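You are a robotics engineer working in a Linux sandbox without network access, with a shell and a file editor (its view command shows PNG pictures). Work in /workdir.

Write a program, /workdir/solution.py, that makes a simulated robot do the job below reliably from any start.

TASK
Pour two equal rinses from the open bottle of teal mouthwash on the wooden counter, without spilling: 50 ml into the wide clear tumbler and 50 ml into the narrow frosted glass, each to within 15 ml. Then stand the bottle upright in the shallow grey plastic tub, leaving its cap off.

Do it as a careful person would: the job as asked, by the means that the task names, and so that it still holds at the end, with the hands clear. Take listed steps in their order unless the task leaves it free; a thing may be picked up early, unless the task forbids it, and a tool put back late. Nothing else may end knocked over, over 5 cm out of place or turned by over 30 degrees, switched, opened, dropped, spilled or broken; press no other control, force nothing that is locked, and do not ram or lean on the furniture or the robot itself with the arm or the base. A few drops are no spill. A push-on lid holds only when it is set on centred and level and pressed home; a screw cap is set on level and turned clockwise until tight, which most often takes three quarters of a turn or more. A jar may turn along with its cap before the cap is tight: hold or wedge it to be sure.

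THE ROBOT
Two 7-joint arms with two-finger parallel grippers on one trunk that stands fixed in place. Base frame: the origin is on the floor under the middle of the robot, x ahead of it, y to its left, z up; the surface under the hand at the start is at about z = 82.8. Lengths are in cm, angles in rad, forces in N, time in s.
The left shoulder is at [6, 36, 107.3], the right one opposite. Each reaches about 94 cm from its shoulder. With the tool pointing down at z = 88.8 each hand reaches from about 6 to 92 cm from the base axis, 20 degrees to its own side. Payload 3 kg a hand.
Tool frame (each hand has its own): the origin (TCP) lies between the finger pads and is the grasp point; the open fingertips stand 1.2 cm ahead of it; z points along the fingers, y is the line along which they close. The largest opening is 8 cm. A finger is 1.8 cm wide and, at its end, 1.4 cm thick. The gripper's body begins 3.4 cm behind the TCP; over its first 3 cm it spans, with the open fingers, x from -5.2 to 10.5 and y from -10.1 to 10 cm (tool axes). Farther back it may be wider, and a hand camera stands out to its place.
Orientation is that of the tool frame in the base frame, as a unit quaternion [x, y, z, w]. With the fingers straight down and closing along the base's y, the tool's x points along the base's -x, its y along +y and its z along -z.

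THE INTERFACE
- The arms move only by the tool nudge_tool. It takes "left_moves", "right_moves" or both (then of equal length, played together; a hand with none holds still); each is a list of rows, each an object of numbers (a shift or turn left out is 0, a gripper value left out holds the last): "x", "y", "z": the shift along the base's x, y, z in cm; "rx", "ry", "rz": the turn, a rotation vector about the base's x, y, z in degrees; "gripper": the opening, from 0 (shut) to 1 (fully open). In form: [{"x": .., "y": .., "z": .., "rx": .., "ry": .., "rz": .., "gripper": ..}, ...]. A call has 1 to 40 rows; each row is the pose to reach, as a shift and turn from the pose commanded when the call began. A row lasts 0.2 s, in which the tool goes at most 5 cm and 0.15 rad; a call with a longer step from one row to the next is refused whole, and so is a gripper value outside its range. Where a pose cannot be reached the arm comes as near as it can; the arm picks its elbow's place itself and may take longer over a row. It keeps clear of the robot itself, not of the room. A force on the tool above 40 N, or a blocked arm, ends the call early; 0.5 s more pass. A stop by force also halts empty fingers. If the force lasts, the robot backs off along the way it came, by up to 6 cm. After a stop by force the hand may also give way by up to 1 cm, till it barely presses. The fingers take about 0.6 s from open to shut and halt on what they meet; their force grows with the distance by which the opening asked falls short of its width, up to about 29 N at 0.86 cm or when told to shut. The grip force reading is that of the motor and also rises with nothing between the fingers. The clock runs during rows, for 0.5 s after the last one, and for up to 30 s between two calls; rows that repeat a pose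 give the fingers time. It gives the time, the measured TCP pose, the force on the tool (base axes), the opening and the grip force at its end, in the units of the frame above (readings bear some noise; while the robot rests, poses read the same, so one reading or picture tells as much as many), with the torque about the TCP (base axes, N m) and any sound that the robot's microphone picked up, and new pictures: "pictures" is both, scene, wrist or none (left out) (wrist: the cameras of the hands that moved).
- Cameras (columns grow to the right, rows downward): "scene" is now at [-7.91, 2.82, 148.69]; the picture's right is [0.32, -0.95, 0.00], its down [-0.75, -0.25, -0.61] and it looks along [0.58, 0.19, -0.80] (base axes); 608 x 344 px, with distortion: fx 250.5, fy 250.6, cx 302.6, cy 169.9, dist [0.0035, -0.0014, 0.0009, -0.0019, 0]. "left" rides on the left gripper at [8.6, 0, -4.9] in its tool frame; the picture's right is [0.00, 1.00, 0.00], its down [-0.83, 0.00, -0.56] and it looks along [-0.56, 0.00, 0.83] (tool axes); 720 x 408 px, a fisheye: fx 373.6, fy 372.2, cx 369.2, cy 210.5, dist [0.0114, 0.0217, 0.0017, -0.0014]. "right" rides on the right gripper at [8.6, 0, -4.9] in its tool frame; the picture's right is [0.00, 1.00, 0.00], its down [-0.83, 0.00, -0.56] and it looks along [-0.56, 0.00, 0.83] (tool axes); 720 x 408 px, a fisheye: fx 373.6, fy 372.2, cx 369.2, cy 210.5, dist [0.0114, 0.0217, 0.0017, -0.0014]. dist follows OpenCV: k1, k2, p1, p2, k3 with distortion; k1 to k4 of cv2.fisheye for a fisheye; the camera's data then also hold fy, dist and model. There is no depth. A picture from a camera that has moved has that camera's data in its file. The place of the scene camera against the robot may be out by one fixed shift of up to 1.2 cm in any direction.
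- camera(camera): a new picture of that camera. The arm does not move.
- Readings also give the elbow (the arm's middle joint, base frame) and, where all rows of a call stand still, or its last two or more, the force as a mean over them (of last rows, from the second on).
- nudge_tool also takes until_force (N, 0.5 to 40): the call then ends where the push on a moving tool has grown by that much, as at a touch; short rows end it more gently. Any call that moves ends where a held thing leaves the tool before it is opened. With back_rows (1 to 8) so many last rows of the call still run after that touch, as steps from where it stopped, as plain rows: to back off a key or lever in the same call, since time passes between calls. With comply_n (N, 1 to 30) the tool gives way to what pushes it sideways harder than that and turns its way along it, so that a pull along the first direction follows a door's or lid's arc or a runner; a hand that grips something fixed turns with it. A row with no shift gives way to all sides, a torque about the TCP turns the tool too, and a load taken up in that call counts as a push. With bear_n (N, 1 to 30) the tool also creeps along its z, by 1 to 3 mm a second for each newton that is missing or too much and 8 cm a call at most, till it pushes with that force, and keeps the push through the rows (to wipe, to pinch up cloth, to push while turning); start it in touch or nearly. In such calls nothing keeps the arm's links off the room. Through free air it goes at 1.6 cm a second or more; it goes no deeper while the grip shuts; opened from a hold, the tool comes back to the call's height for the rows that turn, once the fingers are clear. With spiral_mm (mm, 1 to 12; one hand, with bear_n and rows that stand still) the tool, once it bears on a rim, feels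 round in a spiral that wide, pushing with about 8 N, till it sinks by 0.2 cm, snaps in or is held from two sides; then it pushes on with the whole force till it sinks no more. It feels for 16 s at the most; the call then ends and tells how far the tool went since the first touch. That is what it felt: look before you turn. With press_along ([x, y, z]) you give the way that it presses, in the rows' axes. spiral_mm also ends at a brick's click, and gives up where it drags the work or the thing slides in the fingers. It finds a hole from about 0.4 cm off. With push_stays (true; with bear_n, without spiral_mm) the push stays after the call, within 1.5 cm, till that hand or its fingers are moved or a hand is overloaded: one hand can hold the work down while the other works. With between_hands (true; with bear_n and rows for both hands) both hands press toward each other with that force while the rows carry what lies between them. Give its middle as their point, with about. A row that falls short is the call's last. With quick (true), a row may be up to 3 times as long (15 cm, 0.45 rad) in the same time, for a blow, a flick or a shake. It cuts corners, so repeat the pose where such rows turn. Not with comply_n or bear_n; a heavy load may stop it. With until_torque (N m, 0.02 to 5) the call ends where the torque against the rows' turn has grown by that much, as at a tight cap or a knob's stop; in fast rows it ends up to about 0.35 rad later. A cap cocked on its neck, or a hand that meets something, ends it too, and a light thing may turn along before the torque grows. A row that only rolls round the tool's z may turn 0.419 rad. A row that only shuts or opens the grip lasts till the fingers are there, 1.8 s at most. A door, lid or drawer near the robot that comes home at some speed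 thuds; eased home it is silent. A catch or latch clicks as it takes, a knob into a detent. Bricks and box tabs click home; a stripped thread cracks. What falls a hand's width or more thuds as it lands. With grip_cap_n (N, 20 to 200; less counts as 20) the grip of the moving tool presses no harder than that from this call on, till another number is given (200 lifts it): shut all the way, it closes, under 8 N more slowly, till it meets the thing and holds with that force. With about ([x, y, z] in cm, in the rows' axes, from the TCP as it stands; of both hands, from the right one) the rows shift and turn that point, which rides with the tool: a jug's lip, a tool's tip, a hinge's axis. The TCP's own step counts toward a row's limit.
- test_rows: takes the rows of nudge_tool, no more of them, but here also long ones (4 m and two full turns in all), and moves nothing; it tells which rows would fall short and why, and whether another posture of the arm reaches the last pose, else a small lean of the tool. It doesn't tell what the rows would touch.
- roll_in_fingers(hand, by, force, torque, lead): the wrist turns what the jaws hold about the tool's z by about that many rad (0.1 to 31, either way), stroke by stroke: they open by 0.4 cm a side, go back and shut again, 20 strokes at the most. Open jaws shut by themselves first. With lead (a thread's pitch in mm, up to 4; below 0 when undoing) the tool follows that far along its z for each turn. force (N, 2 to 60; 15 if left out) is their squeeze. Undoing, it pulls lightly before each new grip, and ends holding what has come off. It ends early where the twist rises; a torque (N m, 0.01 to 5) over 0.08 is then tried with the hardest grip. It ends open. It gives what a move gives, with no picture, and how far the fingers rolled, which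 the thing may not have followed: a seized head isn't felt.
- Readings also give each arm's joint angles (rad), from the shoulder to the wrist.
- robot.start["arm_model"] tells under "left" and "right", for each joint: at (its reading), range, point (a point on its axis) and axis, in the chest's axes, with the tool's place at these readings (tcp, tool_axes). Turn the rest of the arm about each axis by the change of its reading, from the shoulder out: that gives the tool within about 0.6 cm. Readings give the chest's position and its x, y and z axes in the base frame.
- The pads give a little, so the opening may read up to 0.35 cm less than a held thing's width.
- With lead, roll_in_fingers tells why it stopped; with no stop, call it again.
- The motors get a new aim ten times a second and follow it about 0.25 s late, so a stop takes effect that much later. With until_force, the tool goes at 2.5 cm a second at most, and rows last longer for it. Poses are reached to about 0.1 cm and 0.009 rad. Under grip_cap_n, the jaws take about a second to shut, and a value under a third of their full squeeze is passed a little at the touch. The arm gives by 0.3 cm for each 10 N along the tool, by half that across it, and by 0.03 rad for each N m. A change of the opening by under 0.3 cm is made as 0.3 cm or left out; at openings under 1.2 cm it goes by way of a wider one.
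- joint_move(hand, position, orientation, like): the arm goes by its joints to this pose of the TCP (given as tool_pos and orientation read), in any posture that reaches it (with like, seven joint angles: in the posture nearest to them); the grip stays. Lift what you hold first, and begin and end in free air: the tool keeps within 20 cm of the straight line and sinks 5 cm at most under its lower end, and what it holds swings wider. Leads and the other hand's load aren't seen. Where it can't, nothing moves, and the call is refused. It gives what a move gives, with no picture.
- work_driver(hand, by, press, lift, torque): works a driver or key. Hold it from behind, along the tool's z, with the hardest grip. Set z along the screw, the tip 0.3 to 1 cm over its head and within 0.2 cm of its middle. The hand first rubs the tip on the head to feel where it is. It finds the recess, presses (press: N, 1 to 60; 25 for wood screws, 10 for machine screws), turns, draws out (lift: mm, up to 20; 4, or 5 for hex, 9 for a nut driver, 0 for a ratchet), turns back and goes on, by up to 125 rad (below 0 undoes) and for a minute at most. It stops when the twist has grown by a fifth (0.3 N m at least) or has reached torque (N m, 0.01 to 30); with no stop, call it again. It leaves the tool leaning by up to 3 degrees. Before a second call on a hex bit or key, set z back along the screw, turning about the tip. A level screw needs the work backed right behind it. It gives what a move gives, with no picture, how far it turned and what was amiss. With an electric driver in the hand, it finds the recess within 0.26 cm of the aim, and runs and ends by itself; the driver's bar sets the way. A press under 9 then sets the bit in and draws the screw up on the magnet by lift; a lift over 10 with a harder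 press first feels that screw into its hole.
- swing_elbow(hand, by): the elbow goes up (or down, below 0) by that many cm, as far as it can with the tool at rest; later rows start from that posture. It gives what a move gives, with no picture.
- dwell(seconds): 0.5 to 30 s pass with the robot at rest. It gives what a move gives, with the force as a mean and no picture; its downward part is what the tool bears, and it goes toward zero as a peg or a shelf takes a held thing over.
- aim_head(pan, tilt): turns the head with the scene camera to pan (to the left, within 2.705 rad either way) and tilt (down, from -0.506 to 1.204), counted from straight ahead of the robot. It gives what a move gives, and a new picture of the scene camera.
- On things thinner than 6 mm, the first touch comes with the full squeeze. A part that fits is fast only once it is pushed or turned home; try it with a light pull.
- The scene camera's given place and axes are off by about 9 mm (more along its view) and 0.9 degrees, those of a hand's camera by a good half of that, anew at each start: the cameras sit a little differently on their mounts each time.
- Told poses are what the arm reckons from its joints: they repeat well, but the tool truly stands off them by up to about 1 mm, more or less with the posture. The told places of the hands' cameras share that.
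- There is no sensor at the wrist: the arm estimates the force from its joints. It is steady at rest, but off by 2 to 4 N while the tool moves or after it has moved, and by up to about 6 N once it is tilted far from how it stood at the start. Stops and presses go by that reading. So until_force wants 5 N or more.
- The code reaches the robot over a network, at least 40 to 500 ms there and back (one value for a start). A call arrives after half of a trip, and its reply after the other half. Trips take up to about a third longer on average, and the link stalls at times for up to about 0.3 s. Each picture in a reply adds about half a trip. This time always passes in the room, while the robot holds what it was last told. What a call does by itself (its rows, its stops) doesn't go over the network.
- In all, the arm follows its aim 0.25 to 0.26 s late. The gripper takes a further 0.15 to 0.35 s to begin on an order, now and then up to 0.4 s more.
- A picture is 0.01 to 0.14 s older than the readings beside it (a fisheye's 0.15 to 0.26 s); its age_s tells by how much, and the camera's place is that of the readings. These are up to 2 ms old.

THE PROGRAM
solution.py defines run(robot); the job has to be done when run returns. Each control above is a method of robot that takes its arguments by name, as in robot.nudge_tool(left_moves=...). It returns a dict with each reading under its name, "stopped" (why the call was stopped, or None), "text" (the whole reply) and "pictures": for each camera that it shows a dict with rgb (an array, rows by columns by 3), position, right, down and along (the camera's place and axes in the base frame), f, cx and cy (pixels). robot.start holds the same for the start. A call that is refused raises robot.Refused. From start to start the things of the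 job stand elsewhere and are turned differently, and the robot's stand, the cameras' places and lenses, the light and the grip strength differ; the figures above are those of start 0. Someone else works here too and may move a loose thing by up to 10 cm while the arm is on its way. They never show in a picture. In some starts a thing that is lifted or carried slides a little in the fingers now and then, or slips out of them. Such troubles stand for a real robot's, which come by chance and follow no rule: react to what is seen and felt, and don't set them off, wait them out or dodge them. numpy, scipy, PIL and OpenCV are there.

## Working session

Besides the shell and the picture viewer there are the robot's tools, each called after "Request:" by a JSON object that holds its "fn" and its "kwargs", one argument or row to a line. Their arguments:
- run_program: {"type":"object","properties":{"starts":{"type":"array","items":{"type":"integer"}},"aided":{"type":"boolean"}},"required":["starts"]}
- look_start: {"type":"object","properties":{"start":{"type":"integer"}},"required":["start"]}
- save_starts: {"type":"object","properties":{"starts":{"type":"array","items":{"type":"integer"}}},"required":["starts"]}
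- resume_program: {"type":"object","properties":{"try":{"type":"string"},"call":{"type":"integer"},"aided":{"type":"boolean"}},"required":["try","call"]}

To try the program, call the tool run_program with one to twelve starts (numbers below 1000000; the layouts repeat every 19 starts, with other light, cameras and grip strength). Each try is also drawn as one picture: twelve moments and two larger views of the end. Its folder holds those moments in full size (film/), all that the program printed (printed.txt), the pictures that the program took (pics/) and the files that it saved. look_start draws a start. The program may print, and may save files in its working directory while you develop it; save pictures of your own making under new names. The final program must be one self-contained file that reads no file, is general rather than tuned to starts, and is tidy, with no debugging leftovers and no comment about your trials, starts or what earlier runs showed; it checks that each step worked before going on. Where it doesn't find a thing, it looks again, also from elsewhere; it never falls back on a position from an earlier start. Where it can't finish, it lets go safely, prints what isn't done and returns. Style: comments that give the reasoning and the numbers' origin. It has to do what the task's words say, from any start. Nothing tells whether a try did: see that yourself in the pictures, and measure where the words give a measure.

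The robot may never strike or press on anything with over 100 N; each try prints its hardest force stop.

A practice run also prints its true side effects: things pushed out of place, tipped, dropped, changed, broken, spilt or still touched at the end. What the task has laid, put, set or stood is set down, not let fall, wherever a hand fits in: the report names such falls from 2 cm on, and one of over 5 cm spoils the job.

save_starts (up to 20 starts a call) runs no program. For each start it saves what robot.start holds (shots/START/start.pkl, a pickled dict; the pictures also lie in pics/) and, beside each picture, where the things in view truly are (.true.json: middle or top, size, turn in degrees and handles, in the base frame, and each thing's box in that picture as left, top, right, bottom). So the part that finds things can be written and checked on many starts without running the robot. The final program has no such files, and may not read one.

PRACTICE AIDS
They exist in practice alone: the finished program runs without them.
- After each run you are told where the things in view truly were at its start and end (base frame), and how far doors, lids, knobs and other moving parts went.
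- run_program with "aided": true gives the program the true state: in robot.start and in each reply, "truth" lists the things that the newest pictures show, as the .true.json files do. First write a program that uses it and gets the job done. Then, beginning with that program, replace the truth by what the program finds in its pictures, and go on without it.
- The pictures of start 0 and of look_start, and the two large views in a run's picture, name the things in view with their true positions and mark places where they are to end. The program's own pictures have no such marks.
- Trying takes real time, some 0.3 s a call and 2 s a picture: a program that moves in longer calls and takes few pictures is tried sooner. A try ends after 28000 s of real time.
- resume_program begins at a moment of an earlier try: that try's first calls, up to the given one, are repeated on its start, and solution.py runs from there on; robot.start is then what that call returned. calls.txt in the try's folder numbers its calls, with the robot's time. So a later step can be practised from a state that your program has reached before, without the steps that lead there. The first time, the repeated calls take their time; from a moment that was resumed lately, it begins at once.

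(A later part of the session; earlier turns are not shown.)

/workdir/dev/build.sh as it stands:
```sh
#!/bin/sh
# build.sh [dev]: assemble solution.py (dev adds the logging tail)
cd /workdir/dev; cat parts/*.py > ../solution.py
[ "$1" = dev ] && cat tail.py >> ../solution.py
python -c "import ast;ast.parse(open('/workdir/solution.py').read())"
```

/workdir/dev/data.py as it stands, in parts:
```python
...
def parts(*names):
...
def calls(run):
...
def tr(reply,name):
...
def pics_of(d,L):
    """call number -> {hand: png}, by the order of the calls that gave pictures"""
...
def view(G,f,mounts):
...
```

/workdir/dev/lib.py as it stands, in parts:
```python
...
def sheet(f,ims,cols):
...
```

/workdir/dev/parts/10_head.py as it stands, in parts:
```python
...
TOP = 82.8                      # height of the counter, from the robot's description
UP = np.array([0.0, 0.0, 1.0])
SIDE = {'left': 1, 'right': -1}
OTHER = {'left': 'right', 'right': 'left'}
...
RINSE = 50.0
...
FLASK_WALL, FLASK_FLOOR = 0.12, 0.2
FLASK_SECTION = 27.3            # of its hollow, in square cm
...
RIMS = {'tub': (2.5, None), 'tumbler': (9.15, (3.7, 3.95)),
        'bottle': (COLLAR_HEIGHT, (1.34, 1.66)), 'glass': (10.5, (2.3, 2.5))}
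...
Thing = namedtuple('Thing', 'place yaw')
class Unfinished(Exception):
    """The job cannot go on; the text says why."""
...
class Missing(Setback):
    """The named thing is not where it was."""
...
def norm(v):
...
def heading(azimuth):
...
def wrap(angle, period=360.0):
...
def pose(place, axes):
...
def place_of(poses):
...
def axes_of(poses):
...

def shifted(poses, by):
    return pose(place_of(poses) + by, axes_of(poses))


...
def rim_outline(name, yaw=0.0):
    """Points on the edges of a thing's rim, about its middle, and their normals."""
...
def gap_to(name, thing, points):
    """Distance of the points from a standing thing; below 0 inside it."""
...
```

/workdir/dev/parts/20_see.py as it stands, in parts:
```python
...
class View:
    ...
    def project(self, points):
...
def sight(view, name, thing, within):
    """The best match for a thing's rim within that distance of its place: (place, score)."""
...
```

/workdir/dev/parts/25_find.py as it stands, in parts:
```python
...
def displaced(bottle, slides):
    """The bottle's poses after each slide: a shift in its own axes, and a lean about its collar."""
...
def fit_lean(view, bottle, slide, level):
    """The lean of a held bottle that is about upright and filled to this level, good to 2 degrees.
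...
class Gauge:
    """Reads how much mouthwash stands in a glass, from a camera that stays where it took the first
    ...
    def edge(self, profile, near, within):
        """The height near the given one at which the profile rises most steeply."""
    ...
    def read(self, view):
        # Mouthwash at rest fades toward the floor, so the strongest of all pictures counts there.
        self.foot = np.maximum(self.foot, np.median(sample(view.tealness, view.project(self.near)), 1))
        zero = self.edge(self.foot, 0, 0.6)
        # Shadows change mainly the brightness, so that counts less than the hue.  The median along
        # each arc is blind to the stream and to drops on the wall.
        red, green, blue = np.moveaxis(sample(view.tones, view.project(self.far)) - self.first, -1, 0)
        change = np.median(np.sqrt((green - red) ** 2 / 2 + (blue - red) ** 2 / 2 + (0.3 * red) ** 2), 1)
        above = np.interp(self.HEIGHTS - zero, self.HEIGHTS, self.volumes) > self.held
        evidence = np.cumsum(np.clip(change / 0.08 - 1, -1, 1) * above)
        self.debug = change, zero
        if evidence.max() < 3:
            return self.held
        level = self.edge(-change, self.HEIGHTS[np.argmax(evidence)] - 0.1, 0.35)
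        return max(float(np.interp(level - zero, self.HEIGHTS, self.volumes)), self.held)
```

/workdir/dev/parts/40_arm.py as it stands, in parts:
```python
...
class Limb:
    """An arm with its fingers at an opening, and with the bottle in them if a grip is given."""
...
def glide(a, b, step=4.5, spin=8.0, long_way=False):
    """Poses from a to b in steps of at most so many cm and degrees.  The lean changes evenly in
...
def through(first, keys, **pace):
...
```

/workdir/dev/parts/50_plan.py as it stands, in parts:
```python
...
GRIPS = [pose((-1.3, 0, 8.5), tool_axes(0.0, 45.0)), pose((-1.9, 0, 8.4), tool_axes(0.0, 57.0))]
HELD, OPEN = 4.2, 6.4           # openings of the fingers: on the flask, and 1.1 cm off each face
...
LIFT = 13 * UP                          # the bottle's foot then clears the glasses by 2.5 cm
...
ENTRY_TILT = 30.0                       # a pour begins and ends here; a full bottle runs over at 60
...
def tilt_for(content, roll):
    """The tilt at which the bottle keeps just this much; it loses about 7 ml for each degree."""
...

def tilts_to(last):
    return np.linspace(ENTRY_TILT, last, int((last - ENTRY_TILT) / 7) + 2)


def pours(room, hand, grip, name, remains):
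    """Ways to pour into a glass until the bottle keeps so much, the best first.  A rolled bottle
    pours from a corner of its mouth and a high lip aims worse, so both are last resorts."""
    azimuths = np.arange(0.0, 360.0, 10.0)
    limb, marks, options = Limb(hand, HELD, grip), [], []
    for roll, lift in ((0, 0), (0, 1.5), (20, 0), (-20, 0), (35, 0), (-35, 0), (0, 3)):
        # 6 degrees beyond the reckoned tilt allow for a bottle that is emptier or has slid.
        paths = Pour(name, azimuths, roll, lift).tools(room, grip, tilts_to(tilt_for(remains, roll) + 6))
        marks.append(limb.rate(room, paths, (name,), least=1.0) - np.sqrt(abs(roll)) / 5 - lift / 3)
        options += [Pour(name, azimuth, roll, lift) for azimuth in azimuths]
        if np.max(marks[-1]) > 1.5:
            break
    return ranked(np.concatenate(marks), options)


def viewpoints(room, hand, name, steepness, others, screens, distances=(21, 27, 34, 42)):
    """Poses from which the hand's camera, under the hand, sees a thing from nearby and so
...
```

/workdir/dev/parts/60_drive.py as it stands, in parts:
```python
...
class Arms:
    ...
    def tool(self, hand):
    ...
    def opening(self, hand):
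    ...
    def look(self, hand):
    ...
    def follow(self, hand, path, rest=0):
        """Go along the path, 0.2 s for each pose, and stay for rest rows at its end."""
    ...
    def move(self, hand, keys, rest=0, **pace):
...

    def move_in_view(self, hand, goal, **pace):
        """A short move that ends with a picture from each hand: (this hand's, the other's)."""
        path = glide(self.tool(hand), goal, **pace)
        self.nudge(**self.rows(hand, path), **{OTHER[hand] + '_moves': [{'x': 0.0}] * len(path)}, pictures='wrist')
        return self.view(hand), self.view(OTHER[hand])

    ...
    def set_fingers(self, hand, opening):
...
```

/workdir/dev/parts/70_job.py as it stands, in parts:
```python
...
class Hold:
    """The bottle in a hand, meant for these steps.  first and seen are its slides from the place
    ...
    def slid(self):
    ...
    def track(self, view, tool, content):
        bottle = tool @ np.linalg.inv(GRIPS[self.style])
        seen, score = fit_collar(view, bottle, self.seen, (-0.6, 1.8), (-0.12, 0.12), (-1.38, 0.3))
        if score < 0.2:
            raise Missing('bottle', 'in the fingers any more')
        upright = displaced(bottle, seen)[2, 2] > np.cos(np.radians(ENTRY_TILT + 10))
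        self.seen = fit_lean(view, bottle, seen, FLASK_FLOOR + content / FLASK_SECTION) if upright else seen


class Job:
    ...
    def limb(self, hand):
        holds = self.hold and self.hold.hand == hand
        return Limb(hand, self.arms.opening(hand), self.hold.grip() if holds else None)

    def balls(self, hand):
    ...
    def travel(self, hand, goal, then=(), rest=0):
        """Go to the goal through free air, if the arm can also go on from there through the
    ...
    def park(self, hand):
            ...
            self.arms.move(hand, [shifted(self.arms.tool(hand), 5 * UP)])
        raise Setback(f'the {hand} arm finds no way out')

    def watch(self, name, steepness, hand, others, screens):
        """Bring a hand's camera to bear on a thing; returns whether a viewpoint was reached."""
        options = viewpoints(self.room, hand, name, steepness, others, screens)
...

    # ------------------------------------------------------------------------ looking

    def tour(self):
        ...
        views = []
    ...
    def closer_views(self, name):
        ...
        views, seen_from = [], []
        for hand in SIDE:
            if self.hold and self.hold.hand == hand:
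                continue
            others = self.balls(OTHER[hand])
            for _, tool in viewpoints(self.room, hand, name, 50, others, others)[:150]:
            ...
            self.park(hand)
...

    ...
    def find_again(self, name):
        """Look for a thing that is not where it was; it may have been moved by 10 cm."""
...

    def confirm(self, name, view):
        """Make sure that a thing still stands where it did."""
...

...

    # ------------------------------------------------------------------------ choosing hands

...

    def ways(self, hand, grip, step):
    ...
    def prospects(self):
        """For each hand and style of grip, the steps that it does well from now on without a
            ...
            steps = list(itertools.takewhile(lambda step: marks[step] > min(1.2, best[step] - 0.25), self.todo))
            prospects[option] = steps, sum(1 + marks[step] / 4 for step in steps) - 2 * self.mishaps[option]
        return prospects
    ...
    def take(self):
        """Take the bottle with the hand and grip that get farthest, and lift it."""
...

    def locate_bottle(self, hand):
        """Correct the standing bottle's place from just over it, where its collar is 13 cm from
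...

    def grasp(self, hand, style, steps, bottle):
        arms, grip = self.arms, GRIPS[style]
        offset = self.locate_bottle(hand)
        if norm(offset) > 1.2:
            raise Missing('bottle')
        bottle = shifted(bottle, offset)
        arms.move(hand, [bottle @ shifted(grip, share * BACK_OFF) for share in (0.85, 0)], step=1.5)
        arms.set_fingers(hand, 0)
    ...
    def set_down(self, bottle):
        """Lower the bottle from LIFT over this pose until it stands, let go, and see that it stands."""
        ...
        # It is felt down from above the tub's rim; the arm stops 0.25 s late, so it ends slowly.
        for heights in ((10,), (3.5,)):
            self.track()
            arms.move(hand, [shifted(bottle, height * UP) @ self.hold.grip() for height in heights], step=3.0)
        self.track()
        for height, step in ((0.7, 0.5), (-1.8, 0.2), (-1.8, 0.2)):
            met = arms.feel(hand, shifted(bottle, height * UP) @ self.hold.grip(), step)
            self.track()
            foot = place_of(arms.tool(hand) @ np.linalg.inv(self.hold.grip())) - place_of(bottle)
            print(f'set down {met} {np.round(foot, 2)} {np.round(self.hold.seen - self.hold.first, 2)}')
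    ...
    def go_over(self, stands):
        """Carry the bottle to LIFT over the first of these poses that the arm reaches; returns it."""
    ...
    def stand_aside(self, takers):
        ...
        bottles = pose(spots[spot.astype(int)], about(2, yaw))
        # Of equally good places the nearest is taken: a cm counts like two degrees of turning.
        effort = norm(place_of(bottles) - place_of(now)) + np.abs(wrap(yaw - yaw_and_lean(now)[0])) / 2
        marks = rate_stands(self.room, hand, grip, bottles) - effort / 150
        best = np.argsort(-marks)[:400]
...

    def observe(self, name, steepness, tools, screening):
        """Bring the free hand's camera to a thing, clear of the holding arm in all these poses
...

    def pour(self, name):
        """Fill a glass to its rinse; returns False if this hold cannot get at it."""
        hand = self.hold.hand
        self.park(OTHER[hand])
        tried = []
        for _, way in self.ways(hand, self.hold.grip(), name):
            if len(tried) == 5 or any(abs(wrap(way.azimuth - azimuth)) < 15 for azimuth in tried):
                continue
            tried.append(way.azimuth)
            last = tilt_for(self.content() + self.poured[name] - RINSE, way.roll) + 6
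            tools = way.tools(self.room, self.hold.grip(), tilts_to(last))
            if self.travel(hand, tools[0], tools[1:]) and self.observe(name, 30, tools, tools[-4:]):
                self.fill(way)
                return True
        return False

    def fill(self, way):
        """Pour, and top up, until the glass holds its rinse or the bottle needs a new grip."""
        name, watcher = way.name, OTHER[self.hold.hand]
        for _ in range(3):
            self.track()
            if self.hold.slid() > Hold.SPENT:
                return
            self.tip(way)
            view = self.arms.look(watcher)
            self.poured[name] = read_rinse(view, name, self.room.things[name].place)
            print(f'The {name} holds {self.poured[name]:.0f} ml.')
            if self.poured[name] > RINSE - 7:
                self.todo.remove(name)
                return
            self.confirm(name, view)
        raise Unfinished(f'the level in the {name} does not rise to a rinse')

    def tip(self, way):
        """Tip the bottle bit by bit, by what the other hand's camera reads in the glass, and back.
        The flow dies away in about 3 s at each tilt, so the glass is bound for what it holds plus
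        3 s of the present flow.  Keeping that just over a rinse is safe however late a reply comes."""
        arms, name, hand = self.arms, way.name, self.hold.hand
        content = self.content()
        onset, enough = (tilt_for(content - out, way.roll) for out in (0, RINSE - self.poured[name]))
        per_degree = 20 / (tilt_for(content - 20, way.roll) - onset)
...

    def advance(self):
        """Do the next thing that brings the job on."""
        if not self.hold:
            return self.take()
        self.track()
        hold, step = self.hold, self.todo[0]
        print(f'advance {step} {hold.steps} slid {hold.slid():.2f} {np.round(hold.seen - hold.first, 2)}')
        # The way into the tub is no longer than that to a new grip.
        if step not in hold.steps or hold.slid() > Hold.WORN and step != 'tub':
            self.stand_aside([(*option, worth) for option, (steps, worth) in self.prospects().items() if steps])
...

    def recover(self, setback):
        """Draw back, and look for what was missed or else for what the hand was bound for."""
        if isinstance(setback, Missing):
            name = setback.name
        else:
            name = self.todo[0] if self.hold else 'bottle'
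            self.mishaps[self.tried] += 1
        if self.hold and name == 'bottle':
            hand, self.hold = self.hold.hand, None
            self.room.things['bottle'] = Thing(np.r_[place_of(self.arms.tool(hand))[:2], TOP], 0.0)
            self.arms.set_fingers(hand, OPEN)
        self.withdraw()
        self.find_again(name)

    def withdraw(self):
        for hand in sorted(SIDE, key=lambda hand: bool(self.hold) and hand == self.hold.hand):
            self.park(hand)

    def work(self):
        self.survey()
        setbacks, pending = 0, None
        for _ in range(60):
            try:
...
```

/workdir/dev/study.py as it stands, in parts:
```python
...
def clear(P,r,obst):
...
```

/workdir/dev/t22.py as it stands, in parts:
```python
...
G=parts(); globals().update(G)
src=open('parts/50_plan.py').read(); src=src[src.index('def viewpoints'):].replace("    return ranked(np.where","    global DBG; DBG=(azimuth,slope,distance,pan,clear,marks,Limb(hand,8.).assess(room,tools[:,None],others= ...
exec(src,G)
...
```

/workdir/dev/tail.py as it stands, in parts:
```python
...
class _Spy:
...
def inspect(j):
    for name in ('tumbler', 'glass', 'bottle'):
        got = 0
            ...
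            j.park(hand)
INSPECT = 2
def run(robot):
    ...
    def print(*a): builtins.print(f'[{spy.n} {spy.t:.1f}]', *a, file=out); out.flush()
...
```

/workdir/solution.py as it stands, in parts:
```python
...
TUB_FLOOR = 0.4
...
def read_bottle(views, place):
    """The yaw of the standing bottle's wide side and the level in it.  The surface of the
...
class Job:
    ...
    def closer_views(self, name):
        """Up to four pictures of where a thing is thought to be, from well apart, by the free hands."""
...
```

View /tmp/m.png

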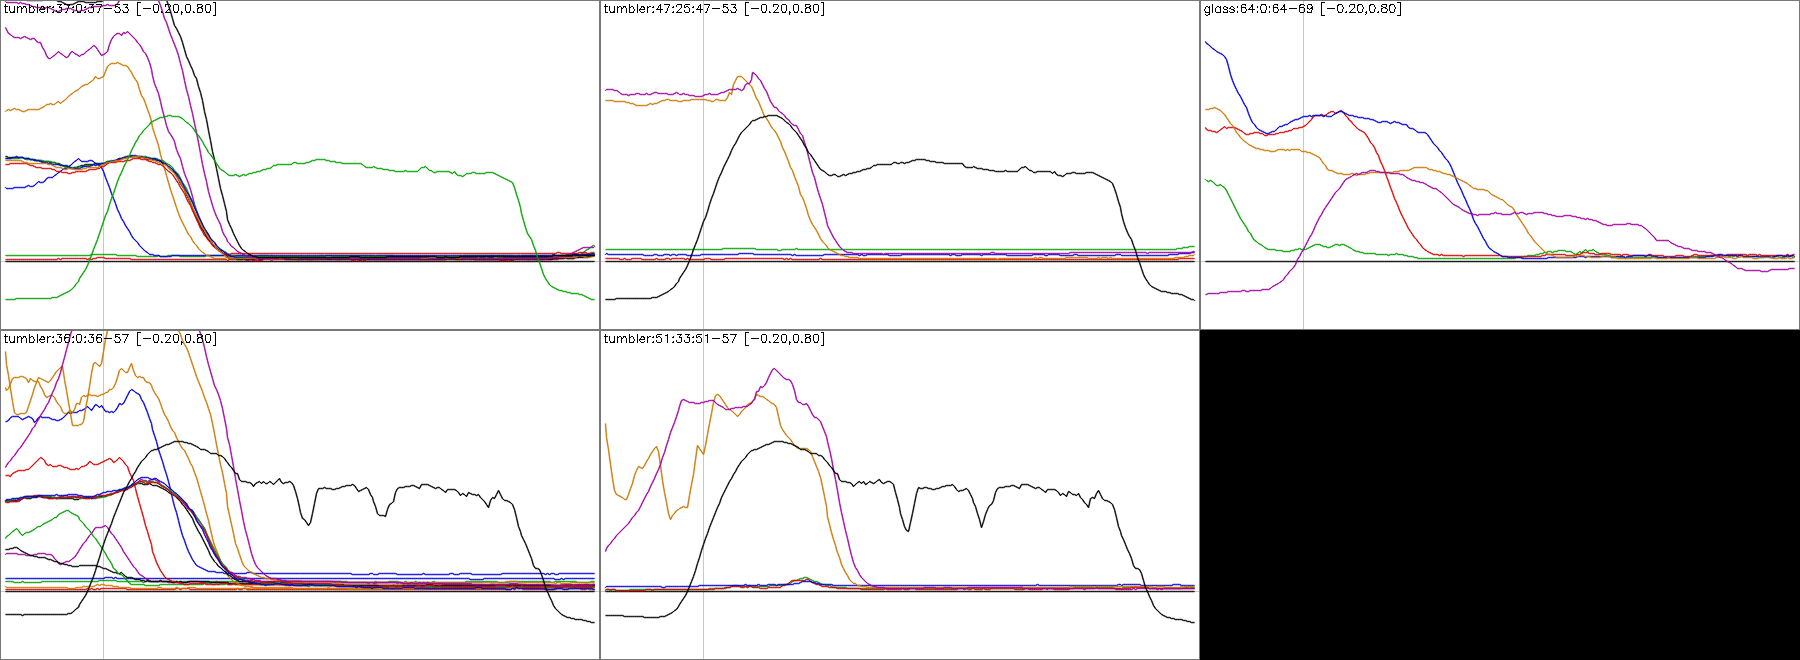

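```bash
cd /workdir/dev; cat > t26.py <<'E'
from data import *
from lib import *
G=parts(); globals().update(G); ims=[]
for run in ('010_start3','010_start8'):
    d,L=calls(run); P=pics_of(d,L)
    for n,k,kw,r,st,who in L:
        if k=='camera' and ('fill' in who[:4] and 'track' in who or who[:3]==['look','track','advance'] and n in(54,70,58)):
            h=st['hold']['hand']; v=view(G,P[n][h],st['mounts']); name=st['todo'][0] if 'fill' in who else {54:'tumbler',70:'glass',58:'tumbler'}[n]
            th=Thing(*st['things'][name]); p,s=sight(v,name,th,1.5); t=tr(r,name)
            print(run,n,name,st['hold']['style'],np.round(p-th.place,2),round(s,2),t and np.round(p[:2]-t['centre'][:2],2))
            im=v.rgb.astype(np.uint8).copy()
            for q in v.project(rim_outline(name)[0][::4]+p+RIMS[name][0]*UP): cv2.circle(im,tuple(q.astype(int)),1,(255,0,0),-1)
            ims.append(cv2.resize(im,None,fx=.85,fy=.85))
sheet('/tmp/m.png',ims[:9],3)
E
python t26.py
```

```text
010_start3 35 tumbler 1 [ 0.03 -0.1   0.  ] 0.61 [-0.01 -0.07]
010_start3 45 tumbler 1 [ 0.04 -0.11  0.  ] 0.63 [-0.   -0.09]
010_start3 54 tumbler 1 [ 0.05 -0.12  0.  ] 0.68 [ 0.01 -0.09]
010_start3 62 glass 1 [0.06 0.   0.  ] 0.72 [ 0.02 -0.05]
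010_start3 70 glass 1 [0.1  0.01 0.  ] 0.62 [ 0.06 -0.05]
010_start8 34 tumbler 1 [-0.04  0.01  0.  ] 0.61 [-0.1   0.01]
010_start8 49 tumbler 1 [-0.05 -0.    0.  ] 0.73 [-0.1  -0.01]
010_start8 58 tumbler 1 [-0.04  0.02  0.  ] 0.59 [-0.1   0.01]
```

View /tmp/m.png

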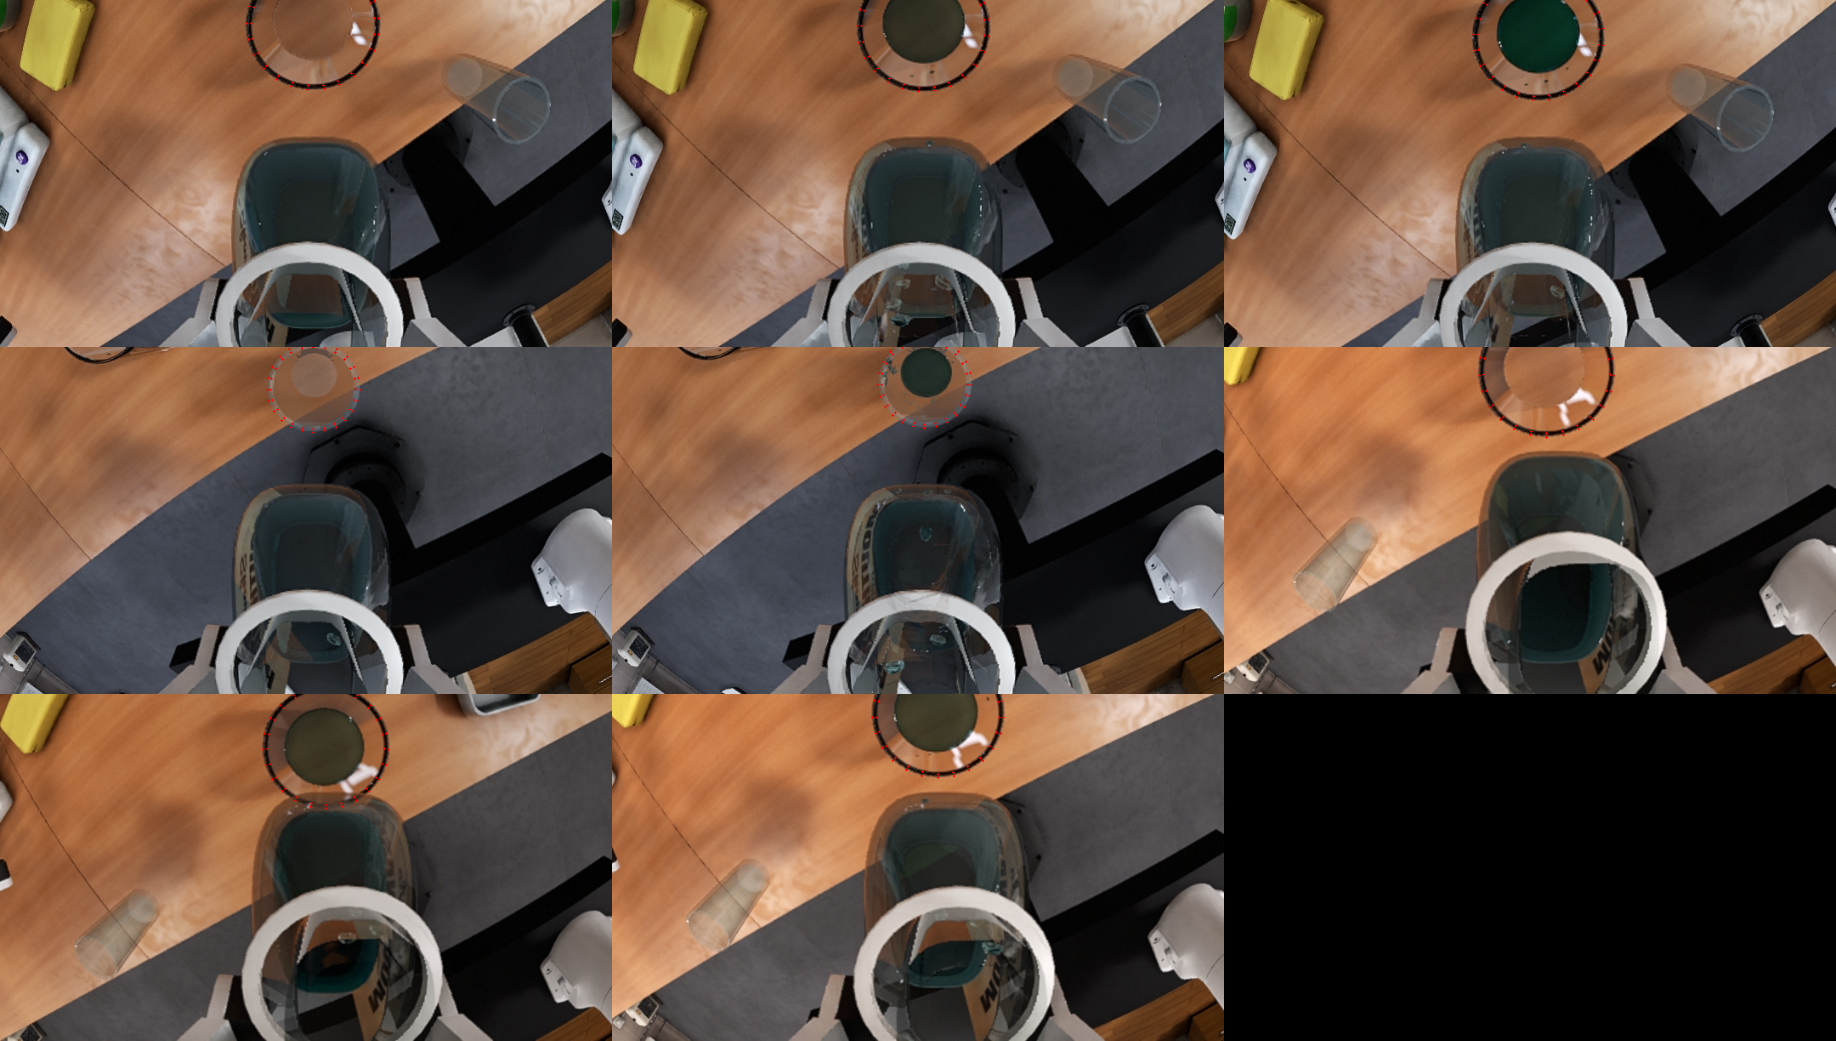

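```bash
cd /workdir/dev; python - <<'E'
p='parts/70_job.py'; s=open(p).read()
def sub(a,b,new):
    global s
    i=s.index(a); j=s.index(b,i); s=s[:i]+new+s[j:]
def rep(a,b):
    global s
    assert s.count(a)==1,(a,s.count(a)); s=s.replace(a,b)
rep('''        if score < 0.2:
            raise Missing('bottle', 'in the fingers any more')
        upright = displaced(bottle, seen)[2, 2] > np.cos(np.radians(ENTRY_TILT + 10))
        self.seen = fit_lean(view, bottle, seen, FLASK_FLOOR + content / FLASK_SECTION) if upright else seen
''','''        if score > 0.2:
            upright = tilt_of(displaced(bottle, seen)) < ENTRY_TILT + 10
            self.seen = fit_lean(view, bottle, seen, FLASK_FLOOR + content / FLASK_SECTION) if upright else seen
        else:
            print(f'collar unseen {score:.2f}')
''')
sub('    def watch(self','    # ------------------------------------------------------------------------ looking','')
sub('    def confirm(self','    # ------------------------------------------------------------------------ choosing hands','''    def locate(self, name, view):
        """Make sure that a thing still stands where it did, and correct its place.  The picture is
        from just over it and places it to 0.2 cm.  Part of a rim may be hidden, but not of the collar."""
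        thing = self.room.things[name]
        place, score = sight(view, name, thing, 2.0)
        print(f'locate {name} {np.round(place - thing.place, 2)} {score:.2f}')
        if score < (0.6 if name == 'bottle' else 0.4) or norm(place - thing.place) > 1.3:
            raise Missing(name)
        self.room.things[name] = thing._replace(place=place)

    def track(self, view=None):
        """See how the bottle sits in the fingers; returns the picture."""
        hand = self.hold.hand
        if self.arms.opening(hand) < 1.0:
            raise Missing('bottle', 'in the fingers any more')
        view = view or self.arms.look(hand)
        self.hold.track(view, self.arms.tool(hand), self.content())
        return view

    def held_bottle(self):
        return self.arms.tool(self.hold.hand) @ np.linalg.inv(self.hold.grip())

''')
rep("prospects[option] = steps, sum(1 + marks[step] / 4 for step in steps) - 2 * self.mishaps[option]",
"""# The less steep grip lies deeper on the flask, so it wins a tie.
            worth = sum(1 + marks[step] / 4 for step in steps) - 0.2 * option[1] - 2 * self.mishaps[option]
            prospects[option] = steps, worth""")
sub('    def locate_bottle','        arms.move(hand, [bottle @ shifted(grip, share','''    def grasp(self, hand, style, steps, bottle):
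        arms, grip = self.arms, GRIPS[style]
        self.locate('bottle', arms.look(hand))
        bottle = pose(self.room.things['bottle'].place, axes_of(bottle))
''')
rep('''        for heights in ((10,), (3.5,)):
            self.track()
            arms.move(hand, [shifted(bottle, height * UP) @ self.hold.grip() for height in heights], step=3.0)
        self.track()
''','''        self.track()
        arms.move(hand, [shifted(bottle, height * UP) @ self.hold.grip() for height in (11, 3.8)], step=3.0)
        self.track()
''')
rep("foot = place_of(arms.tool(hand) @ np.linalg.inv(self.hold.grip())) - place_of(bottle)","foot = place_of(self.held_bottle()) - place_of(bottle)")
rep('''        self.locate_bottle(hand)
''','''        self.locate('bottle', arms.look(hand))
''')
rep('''        # Of equally good places the nearest is taken: a cm counts like two degrees of turning.
''','''        # A near place is preferred, the more so if the bottle has slid; a cm counts like two degrees.
''')
rep("effort / 150","effort * (1 + 3 * self.hold.slid()) / 150")
sub('    def observe(self','    def advance(self','''    def pour(self, name):
        """Work on a glass's rinse, with the other hand's camera on the glass from 30 degrees above
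        the level; returns False if this hold cannot get at it."""
        hand, watcher = self.hold.hand, OTHER[self.hold.hand]
        self.park(watcher)
        tried = []
        for _, way in self.ways(hand, self.hold.grip(), name):
            if len(tried) == 5 or any(abs(wrap(way.azimuth - azimuth)) < 15 for azimuth in tried):
                continue
            tried.append(way.azimuth)
            last = tilt_for(self.content() + self.poured[name] - RINSE, way.roll) + 6
            tools = way.tools(self.room, self.hold.grip(), tilts_between(ENTRY_TILT, last))
            if not self.travel(hand, tools[0], tools[1:], rest=1):
                continue
            self.locate(name, self.track())
            if self.hold.slid() > Hold.WORN:
                return True
            limb = self.limb(hand)
            options = viewpoints(self.room, watcher, name, 30, limb.balls(tools), limb.balls(tools[-4:]))
            if any(self.travel(watcher, tool) for _, tool in options[:8]):
                self.fill(way)
                return True
        return False

    def fill(self, way):
        """Pour, and top up, until the glass holds its rinse or the bottle needs a new grip."""
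        name = way.name
        for _ in range(3):
            self.locate(name, self.track())
            if self.hold.slid() > Hold.SPENT:
                return
            try:
                self.dose(way)
            finally:
                self.arms.follow(self.hold.hand, self.tipping(way, ENTRY_TILT))
            print(f'The {name} holds {self.poured[name]:.0f} ml.')
            if self.poured[name] > RINSE - 6:
                self.todo.remove(name)
                return
        raise Unfinished(f'the level in the {name} does not rise to a rinse')

    def tipping(self, way, tilt, spin=8.0):
        """The holding hand's path to this tilt, with the lip over the glass all the way."""
        tilts = tilts_between(tilt_of(self.held_bottle()), tilt, 0.9 * spin)[1:]
        return through(self.arms.tool(self.hold.hand), way.tools(self.room, self.hold.grip(), tilts), spin=spin)

    def dose(self, way):
        """Tip the bottle bit by bit, by what the other hand's camera reads in the glass.  The flow
        dies away in about 3 s at each tilt, so the glass is bound for what it holds plus 3 s of the
        present flow.  Keeping that just over a rinse is safe however late a reply comes."""
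        arms, name, hand = self.arms, way.name, self.hold.hand
        content = self.content()
        onset, enough = (tilt_for(content - out, way.roll) for out in (0, RINSE - self.poured[name]))
        per_degree = 20 / (tilt_for(content - 20, way.roll) - onset)
        # The tilt is known to about 3 degrees.  The last bit goes slowly, lest a wave run out.
        tilt = onset - 4
        arms.follow(hand, self.tipping(way, tilt - 8))
        gauge = Gauge(name, self.room.things[name].place, arms.look(OTHER[hand]), self.poured[name])
        times, levels = [arms.reading['time_s']], [self.poured[name]]
        for _ in range(30):
            own, watching = arms.follow_in_view(hand, self.tipping(way, tilt, 3.0))
            self.poured[name] = gauge.read(watching)
            times.append(arms.reading['time_s'])
            levels.append(self.poured[name])
            flow = max(np.polyfit(times[-3:], levels[-3:], 1)[0], 0)
            print(f'{name} tilt {tilt:.1f} (onset {onset:.1f}) level {levels[-1]:.1f} flow {flow:.1f} zero {gauge.debug[1]:.2f} slid {self.hold.slid():.2f}')
            # From a picture until the bottle is tipped back takes nearly as long as a round of this loop.
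            if levels[-1] + flow * (times[-1] - times[-2]) > RINSE - 1:
                break
            self.track(own)
            tilt += np.clip(0.5 * (RINSE + 7 - levels[-1] - 3 * flow) / per_degree, -2, 2)
            if tilt > enough + 10 or self.hold.slid() > Hold.SPENT:
                break
        arms.follow(hand, self.tipping(way, tilt - 12), rest=3)
        self.poured[name] = gauge.read(arms.look(OTHER[hand]))

    def put_in_tub(self):
        """Stand the bottle in the tub; returns False if this hold cannot get at it."""
        hand, grip, tub = self.hold.hand, self.hold.grip(), self.room.things['tub']
        self.park(OTHER[hand])
        # Right over the tub the bottle would hide it, so the hand first looks from 14 cm beside it.
        beside = 14 * heading(tub.yaw + 90)
        beside *= np.copysign(1, beside @ (place_of(self.arms.tool(hand)) - tub.place))
        for side, (_, bottle) in itertools.product((1, -1), self.ways(hand, grip, 'tub')[:3]):
            then = [shifted(bottle, LIFT) @ grip, bottle @ grip]
            if self.travel(hand, shifted(bottle, LIFT + side * beside) @ grip, then, rest=1):
                self.locate('tub', self.track())
                break
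        bottle = self.go_over(self.ways(hand, self.hold.grip(), 'tub'))
        if bottle is None:
            return False
        self.set_down(bottle)
        self.locate('tub', self.arms.look(hand))
        return True

''')
rep('''        if not self.hold:
            return self.take()
''','''        if not self.hold:
            # A standing bottle whose middle is 1.5 cm within the tub's rim can only be in the tub.
            things = self.room.things
            if self.todo == ['tub'] and gap_to('tub', things['tub'], things['bottle'].place + UP) < -1.5:
                return self.todo.clear()
            return self.take()
''')
sub('    def recover(self','    def work(self','''    def recover(self, setback):
        """Look for what was missed, or else for what the hand was bound for."""
        if isinstance(setback, Missing):
            name = setback.name
        else:
            name = self.todo[0] if self.hold else 'bottle'
            self.mishaps[self.tried] += 1
        if self.hold and name == 'bottle':
            hand, self.hold = self.hold.hand, None
            self.room.things['bottle'] = Thing(np.r_[place_of(self.arms.tool(hand))[:2], TOP], 0.0)
            self.arms.set_fingers(hand, OPEN)
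        self.withdraw()
        self.find_again(name)

    def free_hands(self):
        return [hand for hand in SIDE if not (self.hold and self.hold.hand == hand)]

    def withdraw(self):
        for hand in self.free_hands():
            self.park(hand)

''')
rep('''        for hand in SIDE:
            if self.hold and self.hold.hand == hand:
                continue
            others''','''        for hand in self.free_hands():
            others''')
rep('''        holds = self.hold and self.hold.hand == hand
        return Limb(hand, self.arms.opening(hand), self.hold.grip() if holds else None)''','''        return Limb(hand, self.arms.opening(hand), None if hand in self.free_hands() else self.hold.grip())''')
open(p,'w').write(s)

p='parts/60_drive.py'; s=open(p).read()
rep('''    def move_in_view(self, hand, goal, **pace):
        """A short move that ends with a picture from each hand: (this hand's, the other's)."""
        path = glide(self.tool(hand), goal, **pace)
''','''    def follow_in_view(self, hand, path):
        """A short move that ends with a picture from each hand: (this hand's, the other's)."""
''')
open(p,'w').write(s)

p='parts/50_plan.py'; s=open(p).read()
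rep('''def tilts_to(last):
    return np.linspace(ENTRY_TILT, last, int((last - ENTRY_TILT) / 7) + 2)''','''def tilts_between(first, last, step=7.0):
    return np.linspace(first, last, int(abs(last - first) / step) + 2)''')
rep("tilts_to(tilt_for(remains, roll) + 6))","tilts_between(ENTRY_TILT, tilt_for(remains, roll) + 6))")
open(p,'w').write(s)

p='parts/10_head.py'; s=open(p).read()
rep('''def shifted(poses, by):''','''def tilt_of(body):
    return np.degrees(np.arccos(np.clip(body[2, 2], -1, 1)))


def shifted(poses, by):''')
open(p,'w').write(s)

p='parts/25_find.py'; s=open(p).read()
rep("level = self.edge(-change,","level = self.edge(np.exp(-change),")
open(p,'w').write(s)
E
python t25.py 010_start3 tumbler:37:0:37-53 glass:64:0:64-69 010_start8 tumbler:36:0:36-57; cat t9.py; grep -n "tilts_to" parts/* t9.py
```

```text
37:0.0/-0.08 38:0.0/-0.08 39:0.0/-0.02 40:0.0/0.32 41:17.0/0.14 42:25.3/0.14 44:26.7/0.14 47:27.4/0.14 48:26.7/0.14 49:27.4/0.14 50:26.7/0.14 51:33.6/0.02 53:38.5/0.02 
64:0.0/-0.06 65:0.0/0.16 66:9.7/0.08 67:19.1/0.08 69:26.1/0.08 
36:0.0/0.28 37:0.0/0.22 38:0.0/0.24 39:0.0/0.00 40:0.0/0.02 41:0.0/0.40 42:0.0/0.30 43:0.0/0.30 44:12.9/0.04 45:20.5/0.12 46:33.6/0.08 48:34.3/0.08 51:31.5/0.08 52:34.3/0.08 53:34.3/0.08 54:32.9/0.08 55:42.0/0.02 57:48.3/-0.02 
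from data import *
G=parts(); globals().update(G)
import time
f=lambda x: ' -- ' if not np.isfinite(x) else f'{x:4.1f}'
best=lambda r: r[0][0] if r else -np.inf
for s in range(19):
    room=layout_room(G,s); line=f'{s:2d}'; t0=time.time(); b=room.things['bottle']
    for h in SIDE:
        for g in GRIPS:
            pk=rate_stands(room,h,g,pose(b.place,about(2,b.yaw+np.array([0,180.]))))
            p1,p2=pours(room,h,g,'tumbler',140),pours(room,h,g,'glass',90)
            line+=f' |{h[0]} {f(pk[0])}{f(pk[1])} {f(best(p1))}{f(best(p2))}{"r" if p2 and p2[0][1].roll else " "}{f(best(tub_stands(room,h,g)))}'
    print(line,f'{time.time()-t0:.1f}')
```

```bash
cd /workdir/dev; cat > lint.py <<'E'
import ast,builtins,symtable,re,sys
src=open('/workdir/solution.py').read(); src=src.split('# ---- dev tail')[0]
top=symtable.symtable(src,'s','exec'); defined={s.get_name() for s in top.get_symbols() if s.is_assigned() or s.is_imported() or s.is_namespace()}
def walk(t):
    for s in t.get_symbols():
        n=s.get_name()
        if s.is_global() and s.is_referenced() and n not in defined and not hasattr(builtins,n): print('undefined',n,'in',t.get_name())
        if t.get_type()=='function' and s.is_local() and s.is_assigned() and not s.is_referenced() and n!='_' and not any(n in c.get_identifiers() for c in t.get_children()): print('unused local',n,'in',t.get_name())
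    for c in t.get_children(): walk(c)
walk(top)
for n in defined|set(re.findall(r'def (\w+)',src)):
    if len(re.findall(r'\b'+n+r'\b',src))<2 and n not in('run','__init__'): print('unused',n)
meth=set(re.findall(r'def (\w+)',src))|set(re.findall(r'self\.(\w+)',' '.join(re.findall(r'^(.*?) = ',src,re.M))))|set(re.findall(r'\b[A-Z_]{3,}\b',src))
for n in set(re.findall(r'(?:self|arms|hold|room)\.(\w+)',src))-meth: print('attribute?',n)
for i,l in enumerate(src.split('\n')):
    if len(l)>120: print('long',i+1,len(l))
print(len(src.split('\n')),'lines')
E
python - <<'E'
p='tail.py'; s=open(p).read()
s=s.replace("for name in ('tumbler', 'glass', 'bottle'):","for name in ('tumbler', 'glass'):")
s=s.replace("INSPECT = 2","""    v = j.closer_views('bottle'); p = j.room.things['bottle'].place + TUB_FLOOR * UP
    if v: left = (read_bottle(v, p)[1] - FLASK_FLOOR) * FLASK_SECTION; print('left in bottle', len(v), round(left), 'gone', round(j.filled - left))
INSPECT = 1""")
open(p,'w').write(s)
E
./build.sh dev; python lint.py
```

```text
unused local xy in misfit
unused local wood_behind in __init__
unused local z in hand_balls
unused local s in survey_poses
unused local ends in stand_aside
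attribute? lift
attribute? azimuth
attribute? roll
long 826 122
long 1291 157
1398 lines
```

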